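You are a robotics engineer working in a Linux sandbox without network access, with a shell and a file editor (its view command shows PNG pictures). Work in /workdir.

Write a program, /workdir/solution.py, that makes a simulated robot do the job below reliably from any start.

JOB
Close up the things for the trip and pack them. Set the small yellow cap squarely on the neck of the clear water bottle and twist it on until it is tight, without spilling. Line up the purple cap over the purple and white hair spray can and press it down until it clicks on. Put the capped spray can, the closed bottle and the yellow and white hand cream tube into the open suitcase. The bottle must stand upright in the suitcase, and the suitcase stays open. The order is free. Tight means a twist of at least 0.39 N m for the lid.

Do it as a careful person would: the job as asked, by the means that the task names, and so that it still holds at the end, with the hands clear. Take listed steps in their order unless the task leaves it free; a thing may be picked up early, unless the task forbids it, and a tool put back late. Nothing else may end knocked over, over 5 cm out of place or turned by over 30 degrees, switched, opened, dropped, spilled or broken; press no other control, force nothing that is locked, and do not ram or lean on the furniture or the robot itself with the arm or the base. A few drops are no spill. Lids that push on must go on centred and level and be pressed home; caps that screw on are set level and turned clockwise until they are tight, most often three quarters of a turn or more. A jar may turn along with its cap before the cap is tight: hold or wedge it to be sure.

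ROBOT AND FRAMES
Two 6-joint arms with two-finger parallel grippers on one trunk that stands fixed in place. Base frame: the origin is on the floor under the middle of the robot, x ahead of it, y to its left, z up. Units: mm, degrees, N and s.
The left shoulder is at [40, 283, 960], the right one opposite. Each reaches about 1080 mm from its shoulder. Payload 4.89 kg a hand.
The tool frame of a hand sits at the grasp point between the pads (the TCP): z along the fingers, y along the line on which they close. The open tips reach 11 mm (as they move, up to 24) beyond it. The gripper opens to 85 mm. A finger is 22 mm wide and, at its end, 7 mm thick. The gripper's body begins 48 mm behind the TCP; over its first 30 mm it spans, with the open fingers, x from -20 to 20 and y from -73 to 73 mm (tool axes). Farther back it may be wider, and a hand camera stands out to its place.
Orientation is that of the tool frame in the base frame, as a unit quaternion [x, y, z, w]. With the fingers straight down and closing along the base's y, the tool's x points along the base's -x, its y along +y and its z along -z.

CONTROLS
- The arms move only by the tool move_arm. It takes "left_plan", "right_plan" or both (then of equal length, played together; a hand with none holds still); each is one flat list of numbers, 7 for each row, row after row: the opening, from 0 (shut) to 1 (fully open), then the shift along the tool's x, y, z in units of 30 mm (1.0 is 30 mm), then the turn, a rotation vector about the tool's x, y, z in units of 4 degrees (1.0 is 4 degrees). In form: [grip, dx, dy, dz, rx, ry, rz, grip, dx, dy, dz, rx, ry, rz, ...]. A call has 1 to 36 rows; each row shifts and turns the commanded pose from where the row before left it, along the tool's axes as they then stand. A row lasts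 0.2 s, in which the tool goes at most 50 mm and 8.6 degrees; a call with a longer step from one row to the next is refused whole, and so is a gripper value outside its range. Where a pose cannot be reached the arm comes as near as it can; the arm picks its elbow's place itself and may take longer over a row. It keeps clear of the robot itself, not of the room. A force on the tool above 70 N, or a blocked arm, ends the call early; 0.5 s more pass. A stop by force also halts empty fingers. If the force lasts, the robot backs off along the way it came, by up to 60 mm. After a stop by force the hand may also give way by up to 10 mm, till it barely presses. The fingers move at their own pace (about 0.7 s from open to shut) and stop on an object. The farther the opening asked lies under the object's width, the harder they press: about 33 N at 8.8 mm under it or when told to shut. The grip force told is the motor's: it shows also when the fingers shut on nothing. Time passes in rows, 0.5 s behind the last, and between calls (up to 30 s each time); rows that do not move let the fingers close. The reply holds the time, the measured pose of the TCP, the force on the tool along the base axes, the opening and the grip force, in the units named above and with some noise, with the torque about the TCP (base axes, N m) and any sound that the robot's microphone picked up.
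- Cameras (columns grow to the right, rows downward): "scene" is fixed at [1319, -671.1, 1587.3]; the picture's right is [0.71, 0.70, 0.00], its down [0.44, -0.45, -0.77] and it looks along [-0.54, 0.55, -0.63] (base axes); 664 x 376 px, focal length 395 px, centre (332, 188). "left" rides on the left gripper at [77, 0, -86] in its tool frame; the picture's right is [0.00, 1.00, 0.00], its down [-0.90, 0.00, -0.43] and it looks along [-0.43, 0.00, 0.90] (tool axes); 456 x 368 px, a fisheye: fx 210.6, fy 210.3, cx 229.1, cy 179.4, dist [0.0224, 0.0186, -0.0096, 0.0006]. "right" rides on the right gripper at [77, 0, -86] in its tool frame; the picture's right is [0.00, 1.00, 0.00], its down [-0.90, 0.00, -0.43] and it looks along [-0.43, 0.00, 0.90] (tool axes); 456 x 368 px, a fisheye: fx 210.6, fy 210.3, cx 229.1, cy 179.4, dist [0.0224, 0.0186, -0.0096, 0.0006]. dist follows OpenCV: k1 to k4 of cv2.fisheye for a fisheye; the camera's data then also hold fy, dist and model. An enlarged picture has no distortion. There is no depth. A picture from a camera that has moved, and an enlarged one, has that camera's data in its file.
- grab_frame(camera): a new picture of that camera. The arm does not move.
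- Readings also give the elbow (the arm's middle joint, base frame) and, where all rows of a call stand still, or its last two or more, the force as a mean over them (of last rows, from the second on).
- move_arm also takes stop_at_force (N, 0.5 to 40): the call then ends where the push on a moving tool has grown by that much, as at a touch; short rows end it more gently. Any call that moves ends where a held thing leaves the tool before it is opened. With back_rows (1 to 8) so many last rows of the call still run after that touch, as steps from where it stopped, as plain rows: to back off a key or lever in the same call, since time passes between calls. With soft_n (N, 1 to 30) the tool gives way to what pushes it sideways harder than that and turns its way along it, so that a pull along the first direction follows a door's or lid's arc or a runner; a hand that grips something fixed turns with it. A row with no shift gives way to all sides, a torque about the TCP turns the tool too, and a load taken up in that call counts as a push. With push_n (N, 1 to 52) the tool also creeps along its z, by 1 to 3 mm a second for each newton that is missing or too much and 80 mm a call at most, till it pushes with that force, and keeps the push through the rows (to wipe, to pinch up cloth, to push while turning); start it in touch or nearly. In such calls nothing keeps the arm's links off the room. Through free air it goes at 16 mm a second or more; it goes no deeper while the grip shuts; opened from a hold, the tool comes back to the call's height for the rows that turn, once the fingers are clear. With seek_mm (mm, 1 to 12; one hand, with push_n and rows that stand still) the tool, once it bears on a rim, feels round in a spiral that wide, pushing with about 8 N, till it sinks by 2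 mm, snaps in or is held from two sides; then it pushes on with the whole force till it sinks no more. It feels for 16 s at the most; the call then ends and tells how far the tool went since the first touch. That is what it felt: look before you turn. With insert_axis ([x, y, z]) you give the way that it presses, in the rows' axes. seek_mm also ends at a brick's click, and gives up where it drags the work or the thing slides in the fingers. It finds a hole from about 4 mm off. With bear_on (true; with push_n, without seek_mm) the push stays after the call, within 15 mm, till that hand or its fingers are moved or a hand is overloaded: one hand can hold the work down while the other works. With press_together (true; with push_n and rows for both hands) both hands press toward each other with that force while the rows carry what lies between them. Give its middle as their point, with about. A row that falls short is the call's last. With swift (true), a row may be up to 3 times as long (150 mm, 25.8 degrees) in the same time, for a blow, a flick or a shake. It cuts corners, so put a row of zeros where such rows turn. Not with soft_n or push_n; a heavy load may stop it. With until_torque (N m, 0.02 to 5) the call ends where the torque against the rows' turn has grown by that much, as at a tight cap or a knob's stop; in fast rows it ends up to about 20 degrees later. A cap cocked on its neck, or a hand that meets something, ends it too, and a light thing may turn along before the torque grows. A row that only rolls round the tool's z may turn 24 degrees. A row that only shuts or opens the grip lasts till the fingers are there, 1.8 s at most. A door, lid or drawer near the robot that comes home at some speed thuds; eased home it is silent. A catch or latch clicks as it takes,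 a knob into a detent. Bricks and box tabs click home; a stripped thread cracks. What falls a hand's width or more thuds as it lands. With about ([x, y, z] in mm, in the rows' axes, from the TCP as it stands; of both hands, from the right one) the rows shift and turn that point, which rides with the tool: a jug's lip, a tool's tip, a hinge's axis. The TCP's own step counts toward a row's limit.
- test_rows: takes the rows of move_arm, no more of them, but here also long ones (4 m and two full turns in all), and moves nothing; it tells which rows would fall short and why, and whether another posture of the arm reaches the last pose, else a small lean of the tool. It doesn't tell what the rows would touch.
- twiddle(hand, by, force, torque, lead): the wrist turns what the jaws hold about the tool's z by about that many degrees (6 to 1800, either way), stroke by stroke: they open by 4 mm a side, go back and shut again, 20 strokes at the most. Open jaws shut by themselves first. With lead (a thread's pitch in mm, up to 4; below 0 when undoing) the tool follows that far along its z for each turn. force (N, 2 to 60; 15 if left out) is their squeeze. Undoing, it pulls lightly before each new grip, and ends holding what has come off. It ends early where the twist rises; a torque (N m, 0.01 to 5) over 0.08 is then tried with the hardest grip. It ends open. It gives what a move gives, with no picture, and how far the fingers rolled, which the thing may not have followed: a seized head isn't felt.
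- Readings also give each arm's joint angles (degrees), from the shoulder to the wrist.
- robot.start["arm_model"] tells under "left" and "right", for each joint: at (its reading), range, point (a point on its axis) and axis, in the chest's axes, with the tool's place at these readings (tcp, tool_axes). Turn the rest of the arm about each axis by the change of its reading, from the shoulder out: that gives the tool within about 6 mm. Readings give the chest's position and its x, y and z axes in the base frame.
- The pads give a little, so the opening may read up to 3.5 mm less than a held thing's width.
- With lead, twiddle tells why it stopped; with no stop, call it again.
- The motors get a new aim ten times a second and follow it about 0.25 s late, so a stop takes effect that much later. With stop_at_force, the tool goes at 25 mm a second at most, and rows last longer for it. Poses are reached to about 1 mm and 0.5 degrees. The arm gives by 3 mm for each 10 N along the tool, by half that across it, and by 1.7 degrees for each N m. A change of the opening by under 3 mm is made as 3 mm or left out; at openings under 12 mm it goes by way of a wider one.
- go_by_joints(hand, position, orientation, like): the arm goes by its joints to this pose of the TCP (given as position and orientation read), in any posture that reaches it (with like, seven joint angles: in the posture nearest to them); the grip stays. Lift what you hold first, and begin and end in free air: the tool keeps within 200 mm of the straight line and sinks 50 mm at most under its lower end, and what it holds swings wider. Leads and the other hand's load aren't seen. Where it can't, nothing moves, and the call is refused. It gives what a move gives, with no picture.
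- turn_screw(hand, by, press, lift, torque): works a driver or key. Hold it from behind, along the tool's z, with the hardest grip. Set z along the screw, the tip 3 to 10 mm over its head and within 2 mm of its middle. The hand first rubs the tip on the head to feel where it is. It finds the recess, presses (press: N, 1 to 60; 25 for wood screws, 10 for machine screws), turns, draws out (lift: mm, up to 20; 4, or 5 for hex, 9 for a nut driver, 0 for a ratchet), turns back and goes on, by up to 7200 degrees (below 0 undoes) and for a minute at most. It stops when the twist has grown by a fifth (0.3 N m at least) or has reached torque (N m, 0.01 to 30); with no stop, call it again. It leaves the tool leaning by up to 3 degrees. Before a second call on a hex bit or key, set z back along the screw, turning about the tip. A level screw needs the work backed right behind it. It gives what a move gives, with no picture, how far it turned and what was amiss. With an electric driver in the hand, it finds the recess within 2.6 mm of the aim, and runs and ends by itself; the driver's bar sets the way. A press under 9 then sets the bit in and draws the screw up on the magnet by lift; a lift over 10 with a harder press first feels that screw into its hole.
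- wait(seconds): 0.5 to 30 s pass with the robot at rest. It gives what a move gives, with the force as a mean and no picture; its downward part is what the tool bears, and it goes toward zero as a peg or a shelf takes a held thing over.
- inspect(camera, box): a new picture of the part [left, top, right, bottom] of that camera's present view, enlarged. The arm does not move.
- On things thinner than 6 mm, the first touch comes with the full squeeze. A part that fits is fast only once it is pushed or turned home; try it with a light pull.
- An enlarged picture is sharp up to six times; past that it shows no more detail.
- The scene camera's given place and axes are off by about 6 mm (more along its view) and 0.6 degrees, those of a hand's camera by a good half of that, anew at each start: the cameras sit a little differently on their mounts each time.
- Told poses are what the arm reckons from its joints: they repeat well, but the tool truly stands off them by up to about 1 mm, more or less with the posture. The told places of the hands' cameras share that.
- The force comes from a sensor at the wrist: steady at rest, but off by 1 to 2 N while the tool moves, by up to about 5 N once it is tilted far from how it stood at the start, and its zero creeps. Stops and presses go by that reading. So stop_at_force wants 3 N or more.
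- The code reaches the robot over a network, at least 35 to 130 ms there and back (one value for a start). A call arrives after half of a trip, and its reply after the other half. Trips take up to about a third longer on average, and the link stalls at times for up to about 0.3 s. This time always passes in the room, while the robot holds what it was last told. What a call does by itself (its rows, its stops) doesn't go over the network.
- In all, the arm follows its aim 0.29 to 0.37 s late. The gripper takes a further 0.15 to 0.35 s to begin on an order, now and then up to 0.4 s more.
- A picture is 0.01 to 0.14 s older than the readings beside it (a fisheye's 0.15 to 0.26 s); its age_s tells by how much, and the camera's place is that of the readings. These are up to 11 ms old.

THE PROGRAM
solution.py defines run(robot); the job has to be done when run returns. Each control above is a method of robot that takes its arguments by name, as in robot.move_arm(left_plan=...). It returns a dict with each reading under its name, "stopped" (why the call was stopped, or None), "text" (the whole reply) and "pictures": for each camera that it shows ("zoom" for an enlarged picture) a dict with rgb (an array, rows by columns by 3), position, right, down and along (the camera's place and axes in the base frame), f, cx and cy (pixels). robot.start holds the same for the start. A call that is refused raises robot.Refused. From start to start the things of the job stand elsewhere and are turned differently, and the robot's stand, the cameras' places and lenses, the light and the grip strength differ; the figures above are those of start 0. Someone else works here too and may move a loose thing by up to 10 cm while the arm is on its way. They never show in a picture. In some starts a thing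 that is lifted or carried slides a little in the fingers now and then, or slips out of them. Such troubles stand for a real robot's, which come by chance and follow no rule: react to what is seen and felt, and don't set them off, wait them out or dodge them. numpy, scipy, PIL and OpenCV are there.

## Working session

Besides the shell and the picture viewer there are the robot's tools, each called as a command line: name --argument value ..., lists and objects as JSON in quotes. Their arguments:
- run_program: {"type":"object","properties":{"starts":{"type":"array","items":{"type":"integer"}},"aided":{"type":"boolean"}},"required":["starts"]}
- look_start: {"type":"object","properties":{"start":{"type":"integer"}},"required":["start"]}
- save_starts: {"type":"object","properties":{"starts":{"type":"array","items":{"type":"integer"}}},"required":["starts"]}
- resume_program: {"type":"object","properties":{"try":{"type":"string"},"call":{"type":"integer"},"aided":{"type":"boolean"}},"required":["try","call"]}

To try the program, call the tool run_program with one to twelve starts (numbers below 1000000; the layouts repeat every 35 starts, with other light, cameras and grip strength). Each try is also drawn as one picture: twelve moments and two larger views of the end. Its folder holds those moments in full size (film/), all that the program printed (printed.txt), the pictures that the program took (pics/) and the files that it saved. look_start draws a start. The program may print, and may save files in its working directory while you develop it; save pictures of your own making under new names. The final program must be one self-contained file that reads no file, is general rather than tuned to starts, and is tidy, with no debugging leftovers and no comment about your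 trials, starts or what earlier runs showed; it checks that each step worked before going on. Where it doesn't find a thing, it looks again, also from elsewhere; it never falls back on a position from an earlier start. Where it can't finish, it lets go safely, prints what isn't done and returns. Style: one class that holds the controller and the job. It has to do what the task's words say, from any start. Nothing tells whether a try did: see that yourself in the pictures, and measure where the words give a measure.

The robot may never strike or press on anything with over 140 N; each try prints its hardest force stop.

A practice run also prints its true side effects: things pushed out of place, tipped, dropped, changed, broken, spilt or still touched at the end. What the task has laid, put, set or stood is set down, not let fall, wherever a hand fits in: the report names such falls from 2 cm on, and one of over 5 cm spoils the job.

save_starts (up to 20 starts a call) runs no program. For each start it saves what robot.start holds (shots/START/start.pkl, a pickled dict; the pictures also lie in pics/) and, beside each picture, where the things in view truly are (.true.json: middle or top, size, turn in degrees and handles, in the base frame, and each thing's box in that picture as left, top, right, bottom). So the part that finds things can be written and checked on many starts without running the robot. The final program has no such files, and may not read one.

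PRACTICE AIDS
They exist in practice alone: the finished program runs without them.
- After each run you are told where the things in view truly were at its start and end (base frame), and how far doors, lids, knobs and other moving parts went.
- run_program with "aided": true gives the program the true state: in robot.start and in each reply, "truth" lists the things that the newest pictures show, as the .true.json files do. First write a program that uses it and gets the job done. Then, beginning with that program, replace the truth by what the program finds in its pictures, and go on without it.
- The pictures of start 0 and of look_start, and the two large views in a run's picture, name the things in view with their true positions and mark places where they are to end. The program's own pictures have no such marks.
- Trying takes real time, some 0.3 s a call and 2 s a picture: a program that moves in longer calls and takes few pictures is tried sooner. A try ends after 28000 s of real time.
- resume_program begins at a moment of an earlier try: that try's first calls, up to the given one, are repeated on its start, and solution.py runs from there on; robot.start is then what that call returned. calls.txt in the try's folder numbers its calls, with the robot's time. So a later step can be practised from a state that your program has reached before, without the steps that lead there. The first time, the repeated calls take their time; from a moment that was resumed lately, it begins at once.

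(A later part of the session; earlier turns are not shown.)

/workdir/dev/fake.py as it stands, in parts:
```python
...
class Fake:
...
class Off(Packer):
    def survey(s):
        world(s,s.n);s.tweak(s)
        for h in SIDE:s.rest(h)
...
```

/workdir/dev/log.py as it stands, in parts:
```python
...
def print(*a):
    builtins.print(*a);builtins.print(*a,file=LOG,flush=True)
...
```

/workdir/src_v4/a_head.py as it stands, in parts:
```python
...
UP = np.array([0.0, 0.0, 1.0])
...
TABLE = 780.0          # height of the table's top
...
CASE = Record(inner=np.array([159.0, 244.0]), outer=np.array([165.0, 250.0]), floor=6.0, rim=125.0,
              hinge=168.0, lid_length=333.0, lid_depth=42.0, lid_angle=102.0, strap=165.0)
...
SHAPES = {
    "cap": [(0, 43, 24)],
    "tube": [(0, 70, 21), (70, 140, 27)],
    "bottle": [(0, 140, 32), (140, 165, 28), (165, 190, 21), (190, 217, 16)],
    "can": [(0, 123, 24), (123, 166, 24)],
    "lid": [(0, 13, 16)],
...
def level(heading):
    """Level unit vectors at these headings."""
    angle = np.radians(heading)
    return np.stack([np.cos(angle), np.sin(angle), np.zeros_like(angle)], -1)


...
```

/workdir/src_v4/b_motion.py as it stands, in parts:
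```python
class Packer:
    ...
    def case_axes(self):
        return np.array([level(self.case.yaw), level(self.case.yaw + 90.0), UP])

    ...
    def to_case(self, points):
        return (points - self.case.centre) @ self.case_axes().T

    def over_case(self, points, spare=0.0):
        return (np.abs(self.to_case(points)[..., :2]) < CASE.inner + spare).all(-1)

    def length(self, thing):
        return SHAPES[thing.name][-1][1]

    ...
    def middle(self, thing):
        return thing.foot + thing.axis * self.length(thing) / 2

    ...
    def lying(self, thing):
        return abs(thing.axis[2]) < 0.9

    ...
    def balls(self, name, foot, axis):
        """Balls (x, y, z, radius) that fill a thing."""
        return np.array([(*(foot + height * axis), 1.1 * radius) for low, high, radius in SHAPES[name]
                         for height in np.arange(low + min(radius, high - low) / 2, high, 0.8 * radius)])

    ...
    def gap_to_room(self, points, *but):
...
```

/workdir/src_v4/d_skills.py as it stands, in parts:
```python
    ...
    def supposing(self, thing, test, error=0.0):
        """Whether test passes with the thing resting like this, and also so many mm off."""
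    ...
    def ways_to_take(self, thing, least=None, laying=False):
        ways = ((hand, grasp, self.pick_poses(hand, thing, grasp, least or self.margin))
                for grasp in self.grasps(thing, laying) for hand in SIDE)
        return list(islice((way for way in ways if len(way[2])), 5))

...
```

View /workdir/runs/027_start249/film.png

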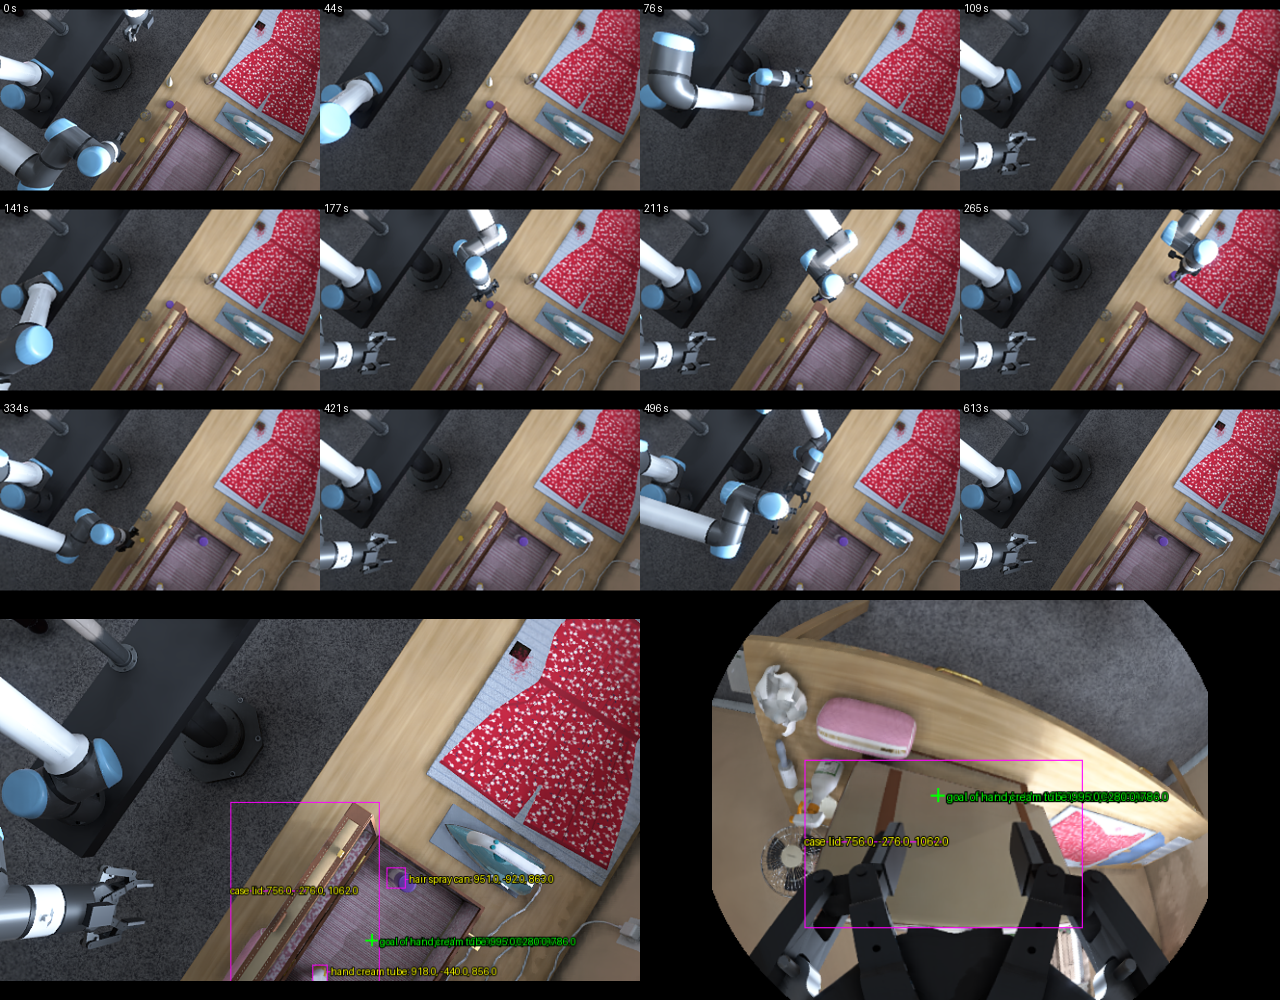

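run_program --starts '[242,243,244,245,246,247,248,250,251,252,253,254]'

```text
start 242: the program ran to its end; ended at 426 s after 198 calls; force stops 0; side effects: none; picture: runs/028_start242/film.png
truly, at the start (base frame, mm): water bottle middle [719.0, -73.0, 886.0], turned 24.0 degrees; hair spray can middle [774.0, 170.0, 857.0], turned 110.0 degrees; weekend case top [1000.0, -200.0, 786.0], turned 0.0 degrees; hand cream tube middle [572.0, 85.0, 850.0], turned 87.0 degrees; right hasp middle [794.0, -360.0, 873.0], turned to 100.0 degrees (shut 0.0, open 100.0); lid middle [640.0, -230.0, 786.0], turned 0.0 degrees; wash bag middle [700.0, -480.0, 822.0]; hair spray button middle [774.0, 170.0, 931.0], slid to -0.0 (shut 0.0, open 3.0); left hasp middle [794.0, -40.0, 873.0], turned to 100.0 degrees (shut 0.0, open 100.0)
truly, at the end (base frame, mm): water bottle middle [922.0, -346.0, 892.0], turned -11.0 degrees; hair spray can middle [987.0, -185.0, 863.0], turned 158.0 degrees; weekend case top [1000.0, -200.0, 786.0], turned 0.0 degrees; hand cream tube middle [971.0, -44.0, 856.0], turned 152.0 degrees; wash bag middle [700.0, -480.0, 822.0]; right hasp middle [794.0, -360.0, 873.0], turned to 100.0 degrees (shut 0.0, open 100.0)
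truly, parts that move: right hasp turns from 0 (shut) to 100 (open) degrees: 100 at the start, 100 to 100 on the way, 100 at the end; hair spray button slides from 0 (shut) to 3 (open) mm: -0 at the start, -0 to -0 on the way, -0 at the end; left hasp turns from 0 (shut) to 100 (open) degrees: 100 at the start, 100 to 100 on the way, 100 at the end; iron heat dial turns from 0 (shut) to 270 (open) degrees: 0 at the start, 0 to 0 on the way, 0 at the end; case lid turns from 0 (shut) to 102 (open) degrees: 102 at the start, 102 to 102 on the way, 102 at the end; right table drawer slides from 0 (shut) to 340 (open) mm: -0 at the start, -0 to -0 on the way, -0 at the end; water mister trigger turns from 0 (shut) to 20 (open) degrees: -0 at the start, -0 to -0 on the way, -0 at the end; desk fan vanes turns from 0 (shut) to 180 (open) degrees: 0 at the start, 0 to 0 on the way, 0 at the end
next: pack the tube
next: put the cap on the can
next: pack the can
next: move the bottle to a better place
next: screw the lid on the bottle
the lid is tight with a twist of 0.58 N m
next: pack the bottle
the job is done

start 243: the program ran to its end; ended at 643 s after 319 calls; force stops 0; side effects: none; picture: runs/028_start243/film.png
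truly, at the start (base frame, mm): water bottle middle [786.0, -82.0, 886.0], turned -94.0 degrees; hair spray can middle [717.0, 71.0, 857.0], turned -2.0 degrees; weekend case top [1050.0, -250.0, 786.0], turned 0.0 degrees; hand cream tube middle [765.0, 357.0, 850.0], turned 153.0 degrees; hair spray button middle [717.0, 71.0, 931.0], slid to -0.0 (shut 0.0, open 3.0); lid middle [690.0, -280.0, 786.0], turned 0.0 degrees; lid middle [710.0, -20.0, 801.0], turned 0.0 degrees
truly, at the end (base frame, mm): water bottle middle [1020.0, -404.0, 892.0], turned -157.0 degrees; hair spray can middle [1028.0, -252.0, 863.0], turned 34.0 degrees; weekend case top [1050.0, -250.0, 786.0], turned 0.0 degrees; hand cream tube middle [967.0, -137.0, 856.0], turned 114.0 degrees
truly, parts that move: hair spray button slides from 0 (shut) to 3 (open) mm: -0 at the start, -0 to -0 on the way, -0 at the end; left hasp turns from 0 (shut) to 100 (open) degrees: 100 at the start, 100 to 100 on the way, 100 at the end; right hasp turns from 0 (shut) to 100 (open) degrees: 100 at the start, 100 to 100 on the way, 100 at the end; right table drawer slides from 0 (shut) to 340 (open) mm: -0 at the start, -0 to -0 on the way, -0 at the end; middle table drawer slides from 0 (shut) to 340 (open) mm: 0 at the start, 0 to 0 on the way, 0 at the end; iron heat dial turns from 0 (shut) to 270 (open) degrees: 0 at the start, 0 to 0 on the way, 0 at the end; case lid turns from 0 (shut) to 102 (open) degrees: 102 at the start, 102 to 102 on the way, 102 at the end; water mister trigger turns from 0 (shut) to 20 (open) degrees: -0 at the start, -0 to -0 on the way, -0 at the end
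next: pack the tube
next: move the cap to a better place
next: put the cap on the can
next: pack the can
next: move the bottle to a better place
next: screw the lid on the bottle
could not screw the lid on the bottle: the right arm stopped: stopped in row 14 (right hand): the held thing left the tool; the commanded pose is now the measured one
next: screw the lid on the bottle
could not screw the lid on the bottle: the lid lies the other way up
next: move the lid to a better place
next: move the lid to a better place
next: screw the lid on the bottle
the lid is tight with a twist of 0.58 N m
next: pack the bottle
the job is done

start 244: the program ran to its end; ended at 680 s after 314 calls; force stops 0; side effects: none; picture: runs/028_start244/film.png
truly, at the start (base frame, mm): water bottle middle [834.0, -31.0, 886.0], turned -6.0 degrees; hair spray can middle [919.0, 133.0, 857.0], turned -38.0 degrees; weekend case top [1100.0, -200.0, 786.0], turned 0.0 degrees; hand cream tube middle [786.0, 298.0, 850.0], turned -156.0 degrees
truly, at the end (base frame, mm): water bottle middle [1012.0, -346.0, 892.0], turned -27.0 degrees; hair spray can middle [999.0, -221.0, 863.0], turned -56.0 degrees; weekend case top [1100.0, -200.0, 786.0], turned 0.0 degrees; hand cream tube middle [1010.0, -104.0, 856.0], turned -92.0 degrees
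truly, parts that move: right hasp turns from 0 (shut) to 100 (open) degrees: 100 at the start, 100 to 100 on the way, 100 at the end; left hasp turns from 0 (shut) to 100 (open) degrees: 100 at the start, 100 to 100 on the way, 100 at the end; right table drawer slides from 0 (shut) to 340 (open) mm: -0 at the start, -0 to -0 on the way, -0 at the end; water mister trigger turns from 0 (shut) to 20 (open) degrees: -0 at the start, -0 to -0 on the way, -0 at the end; hair spray button slides from 0 (shut) to 3 (open) mm: -0 at the start, -0 to -0 on the way, -0 at the end; iron heat dial turns from 0 (shut) to 270 (open) degrees: 0 at the start, 0 to 0 on the way, 0 at the end; case lid turns from 0 (shut) to 102 (open) degrees: 102 at the start, 102 to 102 on the way, 102 at the end; desk fan vanes turns from 0 (shut) to 180 (open) degrees: 0 at the start, 0 to 0 on the way, 0 at the end
next: move the tube to a better place
next: pack the tube
next: move the can to a better place
next: put the cap on the can
next: pack the can
next: move the bottle to a better place
next: screw the lid on the bottle
the lid is tight with a twist of 0.56 N m
next: pack the bottle
the job is done

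start 245: the program ran to its end; ended at 429 s after 196 calls; force stops 0; side effects: none; picture: runs/028_start245/film.png
truly, at the start (base frame, mm): water bottle middle [717.0, -141.0, 886.0], turned 151.0 degrees; hair spray can middle [696.0, 76.0, 857.0], turned -143.0 degrees; weekend case top [1100.0, -250.0, 786.0], turned 0.0 degrees; hand cream tube middle [755.0, 448.0, 850.0], turned -97.0 degrees; hair spray button middle [696.0, 76.0, 931.0], slid to -0.0 (shut 0.0, open 3.0); lid middle [760.0, -20.0, 801.0], turned 0.0 degrees; lid middle [740.0, -280.0, 786.0], turned 0.0 degrees
truly, at the end (base frame, mm): water bottle middle [1057.0, -400.0, 892.0], turned 135.0 degrees; hair spray can middle [1016.0, -253.0, 863.0], turned -167.0 degrees; weekend case top [1100.0, -250.0, 786.0], turned 0.0 degrees; hand cream tube middle [1027.0, -138.0, 856.0], turned -95.0 degrees
truly, parts that move: hair spray button slides from 0 (shut) to 3 (open) mm: -0 at the start, -0 to -0 on the way, -0 at the end; left hasp turns from 0 (shut) to 100 (open) degrees: 100 at the start, 100 to 100 on the way, 100 at the end; right hasp turns from 0 (shut) to 100 (open) degrees: 100 at the start, 100 to 100 on the way, 100 at the end; right table drawer slides from 0 (shut) to 340 (open) mm: -0 at the start, -0 to -0 on the way, -0 at the end; case lid turns from 0 (shut) to 102 (open) degrees: 102 at the start, 102 to 102 on the way, 102 at the end; iron heat dial turns from 0 (shut) to 270 (open) degrees: 0 at the start, 0 to 0 on the way, 0 at the end; water mister trigger turns from 0 (shut) to 20 (open) degrees: -0 at the start, -0 to -0 on the way, -0 at the end; desk fan vanes turns from 0 (shut) to 180 (open) degrees: 0 at the start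, 0 to 0 on the way, 0 at the end
next: put the cap on the can
next: pack the can
next: screw the lid on the bottle
the lid is tight with a twist of 0.55 N m
next: pack the bottle
next: move the tube to a better place
next: pack the tube
the job is done

start 246: the program ran to its end; ended at 439 s after 209 calls; force stops 0; side effects: none; picture: runs/028_start246/film.png
truly, at the start (base frame, mm): water bottle middle [671.0, -195.0, 886.0], turned 88.0 degrees; hair spray can middle [692.0, 244.0, 857.0], turned 71.0 degrees; weekend case top [1050.0, -250.0, 786.0], turned 0.0 degrees; hand cream tube middle [757.0, 340.0, 850.0], turned -140.0 degrees; hair spray button middle [692.0, 244.0, 931.0], slid to -0.0 (shut 0.0, open 3.0); lid middle [690.0, -280.0, 786.0], turned 0.0 degrees; right hasp middle [844.0, -410.0, 873.0], turned to 100.0 degrees (shut 0.0, open 100.0); left hasp middle [844.0, -90.0, 873.0], turned to 100.0 degrees (shut 0.0, open 100.0); lid middle [710.0, -20.0, 801.0], turned 0.0 degrees
truly, at the end (base frame, mm): water bottle middle [986.0, -397.0, 892.0], turned 68.0 degrees; hair spray can middle [1013.0, -244.0, 863.0], turned 101.0 degrees; weekend case top [1050.0, -250.0, 786.0], turned 0.0 degrees; hand cream tube middle [966.0, -99.0, 856.0], turned -115.0 degrees
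truly, parts that move: hair spray button slides from 0 (shut) to 3 (open) mm: -0 at the start, -0 to -0 on the way, -0 at the end; right hasp turns from 0 (shut) to 100 (open) degrees: 100 at the start, 100 to 100 on the way, 100 at the end; left hasp turns from 0 (shut) to 100 (open) degrees: 100 at the start, 100 to 100 on the way, 100 at the end; middle table drawer slides from 0 (shut) to 340 (open) mm: 0 at the start, 0 to 0 on the way, 0 at the end; iron heat dial turns from 0 (shut) to 270 (open) degrees: 0 at the start, 0 to 0 on the way, 0 at the end; case lid turns from 0 (shut) to 102 (open) degrees: 102 at the start, 102 to 102 on the way, 102 at the end; right table drawer slides from 0 (shut) to 340 (open) mm: -0 at the start, -0 to -0 on the way, -0 at the end; water mister trigger turns from 0 (shut) to 20 (open) degrees: -0 at the start, -0 to -0 on the way, -0 at the end
next: pack the tube
next: put the cap on the can
next: pack the can
next: move the lid to a better place
next: screw the lid on the bottle
the lid is tight with a twist of 0.57 N m
next: pack the bottle
the job is done

start 247: the program ran to its end; ended at 410 s after 198 calls; force stops 0; side effects: none; picture: runs/028_start247/film.png
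truly, at the start (base frame, mm): water bottle middle [772.0, -223.0, 886.0], turned -51.0 degrees; hair spray can middle [637.0, -26.0, 857.0], turned -60.0 degrees; weekend case top [1050.0, -200.0, 786.0], turned 0.0 degrees; hand cream tube middle [665.0, 378.0, 850.0], turned -69.0 degrees; hair spray button middle [637.0, -26.0, 931.0], slid to -0.0 (shut 0.0, open 3.0); wash bag middle [750.0, -480.0, 822.0]; right hasp middle [844.0, -360.0, 873.0], turned to 100.0 degrees (shut 0.0, open 100.0); lid middle [690.0, -230.0, 786.0], turned 0.0 degrees
truly, at the end (base frame, mm): water bottle middle [992.0, -350.0, 892.0], turned -55.0 degrees; hair spray can middle [1055.0, -257.0, 863.0], turned -34.0 degrees; weekend case top [1050.0, -200.0, 786.0], turned 0.0 degrees; hand cream tube middle [1014.0, -164.0, 856.0], turned -34.0 degrees
truly, parts that move: hair spray button slides from 0 (shut) to 3 (open) mm: -0 at the start, -0 to -0 on the way, -0 at the end; right hasp turns from 0 (shut) to 100 (open) degrees: 100 at the start, 100 to 100 on the way, 100 at the end; left hasp turns from 0 (shut) to 100 (open) degrees: 100 at the start, 100 to 100 on the way, 100 at the end; middle table drawer slides from 0 (shut) to 340 (open) mm: 0 at the start, 0 to 0 on the way, 0 at the end; case lid turns from 0 (shut) to 102 (open) degrees: 102 at the start, 102 to 102 on the way, 102 at the end; iron heat dial turns from 0 (shut) to 270 (open) degrees: 0 at the start, 0 to 0 on the way, 0 at the end; water mister trigger turns from 0 (shut) to 20 (open) degrees: -0 at the start, -0 to -0 on the way, -0 at the end; right table drawer slides from 0 (shut) to 340 (open) mm: -0 at the start, -0 to -0 on the way, -0 at the end
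next: pack the tube
next: put the cap on the can
next: pack the can
next: move the lid to a better place
next: screw the lid on the bottle
the lid is tight with a twist of 0.54 N m
next: pack the bottle
the job is done

start 248: the program ran to its end; ended at 546 s after 252 calls; force stops 0; side effects: none; picture: runs/028_start248/film.png
truly, at the start (base frame, mm): water bottle middle [701.0, -104.0, 886.0], turned -124.0 degrees; hair spray can middle [908.0, 111.0, 857.0], turned 51.0 degrees; weekend case top [1100.0, -250.0, 786.0], turned 0.0 degrees; hand cream tube middle [744.0, 479.0, 850.0], turned -165.0 degrees; lid middle [740.0, -280.0, 786.0], turned 0.0 degrees
truly, at the end (base frame, mm): water bottle middle [1055.0, -398.0, 892.0], turned -142.0 degrees; hair spray can middle [1000.0, -274.0, 863.0], turned -26.0 degrees; weekend case top [1100.0, -250.0, 786.0], turned 0.0 degrees; hand cream tube middle [1022.0, -166.0, 856.0], turned 99.0 degrees
truly, parts that move: left hasp turns from 0 (shut) to 100 (open) degrees: 100 at the start, 100 to 100 on the way, 100 at the end; hair spray button slides from 0 (shut) to 3 (open) mm: -0 at the start, -0 to -0 on the way, -0 at the end; right hasp turns from 0 (shut) to 100 (open) degrees: 100 at the start, 100 to 100 on the way, 100 at the end; right table drawer slides from 0 (shut) to 340 (open) mm: -0 at the start, -0 to -0 on the way, -0 at the end; water mister trigger turns from 0 (shut) to 20 (open) degrees: -0 at the start, -0 to -0 on the way, -0 at the end; case lid turns from 0 (shut) to 102 (open) degrees: 102 at the start, 102 to 102 on the way, 102 at the end; desk fan vanes turns from 0 (shut) to 180 (open) degrees: 0 at the start, 0 to 0 on the way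, 0 at the end; desk fan speed dial turns from 0 (shut) to 120 (open) degrees: 0 at the start, 0 to 0 on the way, 0 at the end
next: screw the lid on the bottle
the lid is tight with a twist of 0.56 N m
next: pack the bottle
next: move the tube to a better place
could not move the tube to a better place: the left arm stopped: stopped in row 17 (left hand): the held thing left the tool; the commanded pose is now the measured one
next: move the tube to a better place
could not move the tube to a better place: the left arm stopped: stopped in row 15 (left hand): the held thing left the tool; the commanded pose is now the measured one
next: pack the tube
next: move the can to a better place
next: put the cap on the can
next: pack the can
the job is done

start 250: the program ran to its end; ended at 619 s after 305 calls; force stops 0; side effects: none; picture: runs/028_start250/film.png
truly, at the start (base frame, mm): water bottle middle [732.0, -49.0, 886.0], turned 107.0 degrees; hair spray can middle [712.0, 114.0, 857.0], turned -82.0 degrees; weekend case top [1100.0, -200.0, 786.0], turned 0.0 degrees; hand cream tube middle [681.0, 323.0, 850.0], turned -156.0 degrees; hair spray button middle [712.0, 114.0, 931.0], slid to -0.0 (shut 0.0, open 3.0)
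truly, at the end (base frame, mm): water bottle middle [1061.0, -354.0, 892.0], turned 70.0 degrees; hair spray can middle [1019.0, -243.0, 863.0], turned -53.0 degrees; weekend case top [1100.0, -200.0, 786.0], turned 0.0 degrees; hand cream tube middle [1018.0, -132.0, 856.0], turned 97.0 degrees
truly, parts that move: hair spray button slides from 0 (shut) to 3 (open) mm: -0 at the start, -0 to -0 on the way, -0 at the end; left hasp turns from 0 (shut) to 100 (open) degrees: 100 at the start, 100 to 100 on the way, 100 at the end; iron heat dial turns from 0 (shut) to 270 (open) degrees: 0 at the start, 0 to 0 on the way, 0 at the end; right hasp turns from 0 (shut) to 100 (open) degrees: 100 at the start, 100 to 100 on the way, 100 at the end; case lid turns from 0 (shut) to 102 (open) degrees: 102 at the start, 102 to 102 on the way, 102 at the end; right table drawer slides from 0 (shut) to 340 (open) mm: -0 at the start, -0 to -0 on the way, -0 at the end; middle table drawer slides from 0 (shut) to 340 (open) mm: 0 at the start, 0 to 0 on the way, 0 at the end; water mister trigger turns from 0 (shut) to 20 (open) degrees: -0 at the start, -0 to -0 on the way, -0 at the end
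next: pack the tube
could not pack the tube: the tube is not where it was
next: pack the tube
could not pack the tube: the tube is not where it was
next: pack the tube
next: move the can to a better place
next: screw the lid on the bottle
the lid is tight with a twist of 0.58 N m
next: pack the bottle
could not pack the bottle: the bottle is not where it was
next: pack the bottle
could not pack the bottle: the bottle is not where it was
next: pack the bottle
next: put the cap on the can
could not put the cap on the can: the left arm stopped: stopped in row 4 (left hand): the held thing left the tool; the commanded pose is now the measured one
next: pack the can
the job is done

start 251: the program ran to its end; ended at 405 s after 208 calls; force stops 0; side effects: none; picture: runs/028_start251/film.png
truly, at the start (base frame, mm): water bottle middle [777.0, -208.0, 886.0], turned -79.0 degrees; hair spray can middle [686.0, 102.0, 857.0], turned -114.0 degrees; weekend case top [1050.0, -250.0, 786.0], turned 0.0 degrees; hand cream tube middle [630.0, 421.0, 850.0], turned -170.0 degrees; lid middle [690.0, -280.0, 786.0], turned 0.0 degrees; hair spray button middle [686.0, 102.0, 931.0], slid to -0.0 (shut 0.0, open 3.0); right hasp middle [844.0, -410.0, 873.0], turned to 100.0 degrees (shut 0.0, open 100.0); left hasp middle [844.0, -90.0, 873.0], turned to 100.0 degrees (shut 0.0, open 100.0); lid middle [710.0, -20.0, 801.0], turned 0.0 degrees; wash bag middle [750.0, -530.0, 822.0]
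truly, at the end (base frame, mm): water bottle middle [1030.0, -395.0, 892.0], turned -78.0 degrees; hair spray can middle [686.0, 102.0, 857.0], turned -114.0 degrees; weekend case top [1050.0, -250.0, 786.0], turned 0.0 degrees; hand cream tube middle [1019.0, -195.0, 856.0], turned 156.0 degrees; hair spray button middle [686.0, 102.0, 931.0], slid to -0.0 (shut 0.0, open 3.0)
truly, parts that move: hair spray button slides from 0 (shut) to 3 (open) mm: -0 at the start, -0 to -0 on the way, -0 at the end; right hasp turns from 0 (shut) to 100 (open) degrees: 100 at the start, 100 to 100 on the way, 100 at the end; left hasp turns from 0 (shut) to 100 (open) degrees: 100 at the start, 100 to 100 on the way, 100 at the end; right table drawer slides from 0 (shut) to 340 (open) mm: -0 at the start, -0 to -0 on the way, -0 at the end; middle table drawer slides from 0 (shut) to 340 (open) mm: 0 at the start, 0 to 0 on the way, 0 at the end; case lid turns from 0 (shut) to 102 (open) degrees: 102 at the start, 102 to 102 on the way, 102 at the end; iron heat dial turns from 0 (shut) to 270 (open) degrees: 0 at the start, 0 to 0 on the way, 0 at the end; water mister trigger turns from 0 (shut) to 20 (open) degrees: -0 at the start, -0 to -0 on the way, -0 at the end
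next: pack the tube
next: put the cap on the can
could not put the cap on the can: the left arm stopped: stopped in row 15 (left hand): the held thing left the tool; the commanded pose is now the measured one
next: move the bottle to a better place
next: screw the lid on the bottle
the lid is tight with a twist of 0.57 N m
next: pack the bottle
could not plan the next step: found no way to go on
could not plan the next step: found no way to go on
could not plan the next step: found no way to go on
could not plan the next step: found no way to go on
not done: close the can, pack the can

start 252: the program ran to its end; ended at 400 s after 182 calls; force stops 0; side effects: none; picture: runs/028_start252/film.png
truly, at the start (base frame, mm): water bottle middle [650.0, -138.0, 886.0], turned -123.0 degrees; hair spray can middle [838.0, 205.0, 857.0], turned 48.0 degrees; weekend case top [1038.0, -189.0, 786.0], turned 4.0 degrees; hand cream tube middle [666.0, 296.0, 850.0], turned 7.0 degrees; hair spray button middle [838.0, 205.0, 931.0], slid to -0.0 (shut 0.0, open 3.0)
truly, at the end (base frame, mm): water bottle middle [1020.0, -333.0, 892.0], turned -135.0 degrees; hair spray can middle [967.0, -46.0, 863.0], turned 109.0 degrees; weekend case top [1038.0, -189.0, 786.0], turned 4.0 degrees; hand cream tube middle [1034.0, -186.0, 856.0], turned -51.0 degrees
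truly, parts that move: hair spray button slides from 0 (shut) to 3 (open) mm: -0 at the start, -0 to -0 on the way, -0 at the end; left hasp turns from 0 (shut) to 100 (open) degrees: 100 at the start, 100 to 100 on the way, 100 at the end; right hasp turns from 0 (shut) to 100 (open) degrees: 100 at the start, 100 to 100 on the way, 100 at the end; case lid turns from 0 (shut) to 102 (open) degrees: 102 at the start, 102 to 102 on the way, 102 at the end; iron heat dial turns from 0 (shut) to 270 (open) degrees: 0 at the start, 0 to 0 on the way, 0 at the end; middle table drawer slides from 0 (shut) to 340 (open) mm: 0 at the start, 0 to 0 on the way, 0 at the end; right table drawer slides from 0 (shut) to 340 (open) mm: -0 at the start, -0 to -0 on the way, -0 at the end; water mister trigger turns from 0 (shut) to 20 (open) degrees: -0 at the start, -0 to -0 on the way, -0 at the end
next: pack the tube
next: put the cap on the can
next: pack the can
next: screw the lid on the bottle
the lid is tight with a twist of 0.62 N m
next: pack the bottle
the job is done

start 253: the program ran to its end; ended at 471 s after 217 calls; force stops 0; side effects: none; picture: runs/028_start253/film.png
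truly, at the start (base frame, mm): water bottle middle [809.0, -286.0, 886.0], turned 72.0 degrees; hair spray can middle [683.0, -80.0, 857.0], turned 40.0 degrees; weekend case top [1100.0, -250.0, 786.0], turned 0.0 degrees; hand cream tube middle [781.0, 441.0, 850.0], turned -98.0 degrees; hair spray button middle [683.0, -80.0, 931.0], slid to -0.0 (shut 0.0, open 3.0)
truly, at the end (base frame, mm): water bottle middle [1043.0, -213.0, 892.0], turned 72.0 degrees; hair spray can middle [1000.0, -295.0, 863.0], turned 52.0 degrees; weekend case top [1100.0, -250.0, 786.0], turned 0.0 degrees; hand cream tube middle [1014.0, -407.0, 856.0], turned -71.0 degrees
truly, parts that move: hair spray button slides from 0 (shut) to 3 (open) mm: -0 at the start, -0 to -0 on the way, -0 at the end; left hasp turns from 0 (shut) to 100 (open) degrees: 100 at the start, 100 to 100 on the way, 100 at the end; right hasp turns from 0 (shut) to 100 (open) degrees: 100 at the start, 100 to 100 on the way, 100 at the end; right table drawer slides from 0 (shut) to 340 (open) mm: -0 at the start, -0 to -0 on the way, -0 at the end; case lid turns from 0 (shut) to 102 (open) degrees: 102 at the start, 102 to 102 on the way, 102 at the end; water mister trigger turns from 0 (shut) to 20 (open) degrees: -0 at the start, -0 to -0 on the way, -0 at the end; middle table drawer slides from 0 (shut) to 340 (open) mm: 0 at the start, 0 to 0 on the way, 0 at the end; iron heat dial turns from 0 (shut) to 270 (open) degrees: 0 at the start, 0 to 0 on the way, 0 at the end
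next: put the cap on the can
next: pack the can
next: move the tube to a better place
next: pack the tube
next: move the bottle to a better place
next: screw the lid on the bottle
the lid is tight with a twist of 0.56 N m
next: pack the bottle
the job is done

start 254: the program ran to its end; ended at 694 s after 326 calls; force stops 0; side effects: none; picture: runs/028_start254/film.png
truly, at the start (base frame, mm): water bottle middle [748.0, -209.0, 886.0], turned 12.0 degrees; hair spray can middle [949.0, 142.0, 857.0], turned 126.0 degrees; weekend case top [1100.0, -250.0, 786.0], turned 0.0 degrees; hand cream tube middle [782.0, 184.0, 850.0], turned -159.0 degrees; lid middle [740.0, -280.0, 786.0], turned 0.0 degrees
truly, at the end (base frame, mm): water bottle middle [1033.0, -216.0, 892.0], turned 21.0 degrees; hair spray can middle [1002.0, -417.0, 863.0], turned 132.0 degrees; weekend case top [1100.0, -250.0, 786.0], turned 0.0 degrees; hand cream tube middle [1000.0, -314.0, 856.0], turned -78.0 degrees
truly, parts that move: right hasp turns from 0 (shut) to 100 (open) degrees: 100 at the start, 100 to 100 on the way, 100 at the end; right table drawer slides from 0 (shut) to 340 (open) mm: -0 at the start, -0 to -0 on the way, -0 at the end; left hasp turns from 0 (shut) to 100 (open) degrees: 100 at the start, 100 to 100 on the way, 100 at the end; water mister trigger turns from 0 (shut) to 20 (open) degrees: -0 at the start, -0 to -0 on the way, -0 at the end; hair spray button slides from 0 (shut) to 3 (open) mm: -0 at the start, -0 to -0 on the way, -0 at the end; iron heat dial turns from 0 (shut) to 270 (open) degrees: 0 at the start, 0 to 0 on the way, 0 at the end; case lid turns from 0 (shut) to 102 (open) degrees: 102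 at the start, 102 to 102 on the way, 102 at the end; desk fan vanes turns from 0 (shut) to 180 (open) degrees: 0 at the start, 0 to 0 on the way, 0 at the end
next: pack the tube
could not pack the tube: the right arm stopped: stopped in row 8 (right hand): the held thing left the tool; the commanded pose is now the measured one
next: move the tube to a better place
next: pack the tube
next: move the can to a better place
next: put the cap on the can
next: pack the can
next: move the lid to a better place
next: screw the lid on the bottle
the lid is tight with a twist of 0.58 N m
next: pack the bottle
the job is done
```

```bash
cd /workdir; grep -n "" runs/028_start251/log.txt | sed -n '/put the cap on the can/,/move the bottle/p' | cut -c1-210 | head -60; echo ...; grep -v "^    #" runs/028_start251/log.txt | tail -12 | cut -c1-150
```

```text
83:next: put the cap on the can
84:    #56 130.9 l n=1  p=[489.8, 400.3, 1197.8] F=[-0.5, -1.0, -0.1] Tz=0.07 w=78.3 g=0.1 q7=-46.8 
85:    #57 135.0 l n=17  p=[711.6, -21.3, 962.9] F=[0.2, -0.2, 0.4] Tz=0.01 w=78.3 g=0.1 q7=0.4 
86:    #58 inspect {'camera': 'left', 'box': [192, 112, 266, 187]}
87:  find cap v1 s=0.70 at [710. -21. 802.] yaw 0 moved 1.7 
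88:    #59 138.3 l n=3 {'stop_at_force': 15} p=[711.5, -21.1, 903.3] F=[0.1, -0.3, 0.1] Tz=-0.01 w=78.3 g=0.0 q7=-0.2 
89:    #60 inspect {'camera': 'left', 'box': [184, 120, 278, 216]}
90:  find cap v1 s=0.69 at [710. -20. 802.] yaw 0 moved 0.5 
91:  find cap v2 s=0.69 at [710. -20. 802.] yaw 0 moved 0.2 
92:    #61 142.6 l n=8 {'stop_at_force': 15} p=[710.2, -20.3, 822.7] F=[-0.7, -0.7, 0.0] Tz=0.0 w=78.3 g=0.2 q7=0.4 
93:    #62 144.7 l n=1  p=[710.2, -20.3, 823.2] F=[-0.6, -0.9, 0.6] Tz=-0.01 w=46.0 g=29.0 q7=0.4 
94:    #63 146.8 l n=7  p=[709.8, -20.2, 867.4] F=[-0.2, -0.1, -0.9] Tz=0.01 w=46.0 g=29.6 q7=0.4 
95:    #64 150.3 l n=17  p=[715.2, 59.5, 1021.0] F=[-0.2, -1.3, -0.3] Tz=0.01 w=35.6 g=0.2 q7=0.2 ['heard: thud', 'stopped in row 15 (left hand): the held thing left the tool']
96:could not put the cap on the can: the left arm stopped: stopped in row 15 (left hand): the held thing left the tool; the commanded pose is now the measured one
97:    #65 wait {'seconds': 1.5}
98:    #66 154.2 l n=1  p=[715.2, 59.7, 1021.0] F=[0.0, -1.2, -0.2] Tz=-0.01 w=78.1 g=0.0 q7=0.2 
99:    #67 156.0 l n=6  p=[715.4, 59.3, 1101.2] F=[-0.5, -0.8, -0.3] Tz=-0.03 w=78.1 g=0.0 q7=0.2 
100:    #68 159.0 l n=11  p=[489.0, 399.5, 1199.5] F=[-0.6, -1.3, -0.4] Tz=0.06 w=78.1 g=0.0 q7=-46.7 
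101:    #69 inspect {'camera': 'left', 'box': [31, 113, 191, 230]}
102:    #70 inspect {'camera': 'left', 'box': [94, 46, 323, 218]}
103:    #71 grab_frame {'camera': 'left'}
104:    #72 inspect {'camera': 'right', 'box': [147, 50, 376, 219]}
105:    #73 inspect {'camera': 'right', 'box': [279, 120, 426, 230]}
106:    #74 grab_frame {'camera': 'right'}
107:  find cap v6 s=0.53 at [842. -50. 802.] yaw 0 moved 166.9 
108:    #75 164.7 l n=15  p=[874.6, -15.3, 1090.7] F=[-1.5, -2.1, -0.7] Tz=0.22 w=78.1 g=0.0 q7=-28.7 
109:    #76 inspect {'camera': 'left', 'box': [147, 54, 312, 159]}
110:    #77 grab_frame {'camera': 'left'}
111:    #78 169.4 l n=15  p=[490.7, 399.2, 1200.3] F=[-0.9, -0.9, 0.2] Tz=0.07 w=78.1 g=0.0 q7=-46.6 
112:    #79 172.6 r n=12  p=[865.4, -140.9, 1141.9] F=[-1.7, -2.7, 0.1] Tz=0.23 w=85.1 g=0.1 q7=30.7 
113:    #80 inspect {'camera': 'right', 'box': [145, 48, 314, 172]}
114:    #81 grab_frame {'camera': 'right'}
115:    #82 175.9 r n=12  p=[489.7, -399.6, 1198.2] F=[-0.8, -1.3, 0.3] Tz=0.05 w=85.1 g=0.0 q7=-46.7 
116:  find tube v4 s=0.41 at [1019. -196.  856.] yaw 158 moved 1.8 
117:  find bottle v6 s=0.34 at [ 780. -208.  888.] yaw 0 moved 1.1 
118:  find can v6 s=0.42 at [689. 101. 863.] yaw 0 moved 0.3 
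119:  find lid v6 s=0.54 at [ 692. -281.  786.] yaw 0 moved 0.8 
120:    #83 180.2 l n=8  p=[590.8, 170.2, 1329.8] F=[-1.5, 0.0, 0.2] Tz=0.0 w=78.1 g=0.1 q7=13.2 
121:    #84 inspect {'camera': 'left', 'box': [30, 34, 198, 171]}
122:    #85 inspect {'camera': 'left', 'box': [151, 36, 374, 170]}
123:    #86 grab_frame {'camera': 'left'}
124:    #87 182.9 l n=8  p=[489.3, 400.1, 1199.6] F=[-1.3, -0.3, 0.6] Tz=0.03 w=78.1 g=0.2 q7=-47.3 
125:    #88 185.2 r n=8  p=[590.0, -169.8, 1329.8] F=[-1.0, -1.2, 1.0] Tz=0.05 w=85.1 g=0.1 q7=13.4 
126:    #89 inspect {'camera': 'right', 'box': [98, 39, 332, 170]}
127:    #90 inspect {'camera': 'right', 'box': [276, 37, 426, 171]}
128:    #91 grab_frame {'camera': 'right'}
129:    #92 187.9 r n=8  p=[491.0, -400.1, 1199.0] F=[-0.6, -0.6, 1.2] Tz=0.01 w=85.1 g=0.1 q7=-47.0 
130:  find cap v12 s=0.57 at [846. -45. 802.] yaw 0 moved 167.8 
131:  find cap v12 LYING s=0.53 at [842. -43. 804.] yaw 147 moved 185.7 
132:    #93 198.8 l n=11  p=[796.4, 113.3, 1085.5] F=[-0.9, -2.3, 0.3] Tz=0.1 w=78.1 g=0.0 q7=-64.2 
133:    #94 inspect {'camera': 'left', 'box': [143, 48, 311, 174]}
134:    #95 grab_frame {'camera': 'left'}
135:    #96 201.9 l n=11  p=[489.4, 400.6, 1198.5] F=[-1.2, -1.1, -1.1] Tz=0.08 w=78.1 g=0.1 q7=-47.1 
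136:    #97 206.1 r n=13  p=[707.4, 44.9, 1087.1] F=[-0.8, -1.9, 0.6] Tz=0.15 w=85.1 g=0.0 q7=64.3 
137:    #98 inspect {'camera': 'right', 'box': [145, 43, 310, 173]}
138:    #99 grab_frame {'camera': 'right'}
139:    #100 210.5 r n=13  p=[491.1, -400.5, 1199.8] F=[-0.9, -1.2, 1.0] Tz=0.03 w=85.1 g=0.1 q7=-47.2 
140:  find cap v4 s=0.62 at [843. -46. 802.] yaw 0 moved 2.8 
141:  find cap v4 LYING s=0.54 at [841. -38. 804.] yaw 108 moved 27.5 
142:next: move the bottle to a better place
...
  find cap v6 s=0.52 at [845. -46. 802.] yaw 0 moved 4.0 
could not plan the next step: found no way to go on
  find can v6 s=0.42 at [689. 101. 863.] yaw 0 moved 0.4 
  find cap v6 s=0.54 at [841. -50. 802.] yaw 0 moved 5.7 
could not plan the next step: found no way to go on
  find can v6 s=0.42 at [689. 101. 863.] yaw 0 moved 0.2 
  find cap v6 s=0.54 at [841. -50. 802.] yaw 0 moved 0.2 
could not plan the next step: found no way to go on
  find can v6 s=0.42 at [689. 101. 863.] yaw 0 moved 0.1 
  find cap v6 s=0.53 at [841. -50. 802.] yaw 0 moved 1.0 
could not plan the next step: found no way to go on
not done: close the can, pack the can
```

View /workdir/runs/028_start251/film.png

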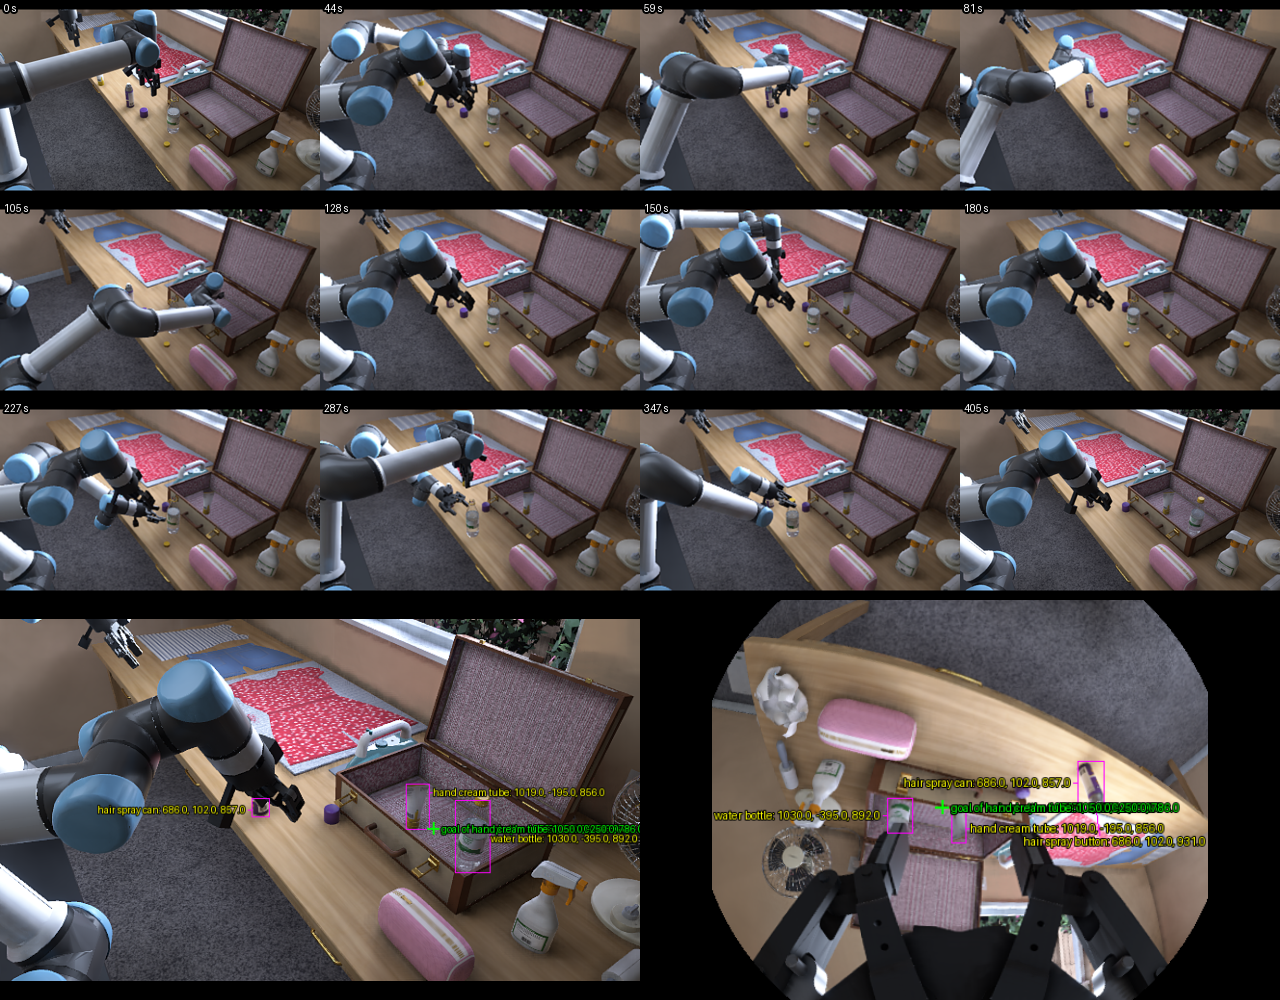

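```bash
cd /workdir && cat > dev/t_cramp.py <<'EOF'
# share of random resting places from which a thing can be taken
from fake import *
def places(p,name,state,inside,count,rng):
    out=[];t=p.things[name];L=p.length(t);r=SHAPES[name][0][2]
    while len(out)<count:
        if inside: m=p.case.centre+np.r_[rng.uniform(-1,1,2)*CASE.inner,CASE.floor]@p.case_axes()
        else:
            m=np.array([rng.uniform(p.bare_table[:,0].min(),960),rng.uniform(-400,420),TABLE])
            if p.over_case(m,10):continue
        yaw=rng.uniform(-180,180)
        if state=='up':th=Record(name=name,foot=m,axis=UP,yaw=yaw)
        elif state=='down':th=Record(name=name,foot=m+L*UP,axis=-UP,yaw=yaw)
        else:a=level(np.array(yaw));th=Record(name=name,foot=m-L/2*a+r*UP,axis=a,yaw=yaw)
        b=p.balls(name,th.foot,th.axis)
        if (p.gap_to_room(b[:,:3],name)-b[:,3]/1.1).min()>1:out.append(th)
    return out
def setup(n):
    p=Off(Fake(n));p.n=n;p.log=[];p.tweak=lambda s:0;p.survey();p.margin=4;return p
if __name__=='__main__':
    rng=np.random.default_rng(1);P=[setup(n) for n in (6,1,3)]
    for name,states in (('cap','up down side'),('lid','up down'),('tube','up side'),('can','up side'),('bottle','up side')):
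      for state in states.split():
        res=[]
        for inside in (0,1):
            ok=0;N=0;bad=[]
            for p in P:
                p.covered={'can','bottle'}
                for th in places(p,name,state,inside,14,rng):
                    g=p.supposing(th,lambda t:bool(p.ways_to_take(t) or p.lying(t) and not inside and p.ways_to_take(t,None,True)))
                    ok+=g;N+=1
                    if not g and not inside:bad.append(tuple(np.round(p.to_case(p.middle(th))[:2]).astype(int).tolist()))
            res.append(f'{ok}/{N} {bad[:6] if bad else ""}')
        print(name,state,'table',res[0],'case',res[1],flush=True)
EOF
time python3 dev/t_cramp.py; grep -v "^    #" runs/028_start250/log.txt | cut -c1-140 | sed -n '18,200p' | grep -B3 -A3 "not where" | head -60
```

```text
cap up table 37/42 [(-231, -127), (-234, 120), (-218, -130), (-204, 162), (-198, 204)] case 12/42 
cap down table 40/42 [(-211, -118), (-279, 86)] case 3/42 
cap side table 38/42 [(-315, 385), (-220, -91), (-195, 609), (-208, 130)] case 2/42 
lid up table 37/42 [(-240, 0), (-196, 185), (-213, 22), (-257, 577), (-153, 375)] case 3/42 
lid down table 39/42 [(-332, 550), (-207, -29), (-185, 182)] case 4/42 
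tube up table 41/42 [(-92, 350)] case 21/42 
tube side table 38/42 [(-362, 277), (-309, 413), (-162, 296), (-389, 278)] case 3/42 
can up table 42/42  case 32/42 
can side table 37/42 [(-304, -127), (-295, -137), (-224, -118), (-266, 89), (-150, 289)] case 5/42 
bottle up table 42/42  case 34/42 
bottle side table 34/42 [(-323, 411), (-103, 293), (-243, 617), (-239, -86), (-263, 156), (-249, 189)] case 7/42 
next: pack the tube
  plan right 104 40 [680. 319. 892. 112.  40.] [1015. -125.  898.    2.   40.]
  find tube v1 s=0.02 at [687. 324. 850.] yaw 6 moved 10.3 
could not pack the tube: the tube is not where it was
  find cap v6 s=0.43 at [762.  36. 802.] yaw 0 moved 1.5 
  find bottle v6 s=0.22 at [741. -53. 888.] yaw 0 moved 4.9 
  find can v6 s=0.26 at [722. 111. 863.] yaw 0 moved 1.6 
--
next: pack the tube
  plan right 104 40 [679. 320. 892. 108.  40.] [1015. -130.  898.    2.   40.]
  find tube v1 s=0.02 at [685. 319. 850.] yaw 0 moved 11.2 
could not pack the tube: the tube is not where it was
  find cap v6 s=0.42 at [762.  36. 802.] yaw 0 moved 0.3 
  find bottle v6 s=0.22 at [741. -53. 888.] yaw 0 moved 0.8 
  find can v6 s=0.26 at [722. 112. 863.] yaw 0 moved 0.5 
--
next: pack the bottle
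  plan right 208 50 [728. -49. 994.  12.  50.] [1038. -349. 1000.   -8.   50.]
  find bottle v1 s=0.13 at [729. -49. 888.] yaw 0 moved 6.0 
could not pack the bottle: the bottle is not where it was
  find cap v6 s=0.61 at [772.  23. 802.] yaw 0 moved 0.4 
  find bottle v6 s=0.29 at [734. -47. 888.] yaw 0 moved 0.3 
  find can v6 s=0.18 at [866. 224. 863.] yaw 90 moved 0.6 
next: pack the bottle
  plan right 208 50 [728. -50. 994.  24.  50.] [1033. -350. 1000.    2.   50.]
  find bottle v1 s=0.13 at [729. -48. 888.] yaw 0 moved 4.9 
could not pack the bottle: the bottle is not where it was
  find cap v6 s=0.62 at [774.  22. 802.] yaw 0 moved 2.1 
  find bottle v6 s=0.29 at [734. -47. 888.] yaw 0 moved 0.5 
  find can v6 s=0.19 at [867. 224. 863.] yaw 90 moved 1.1 
real	1m0.145s
user	0m59.283s
sys	0m0.118s
```

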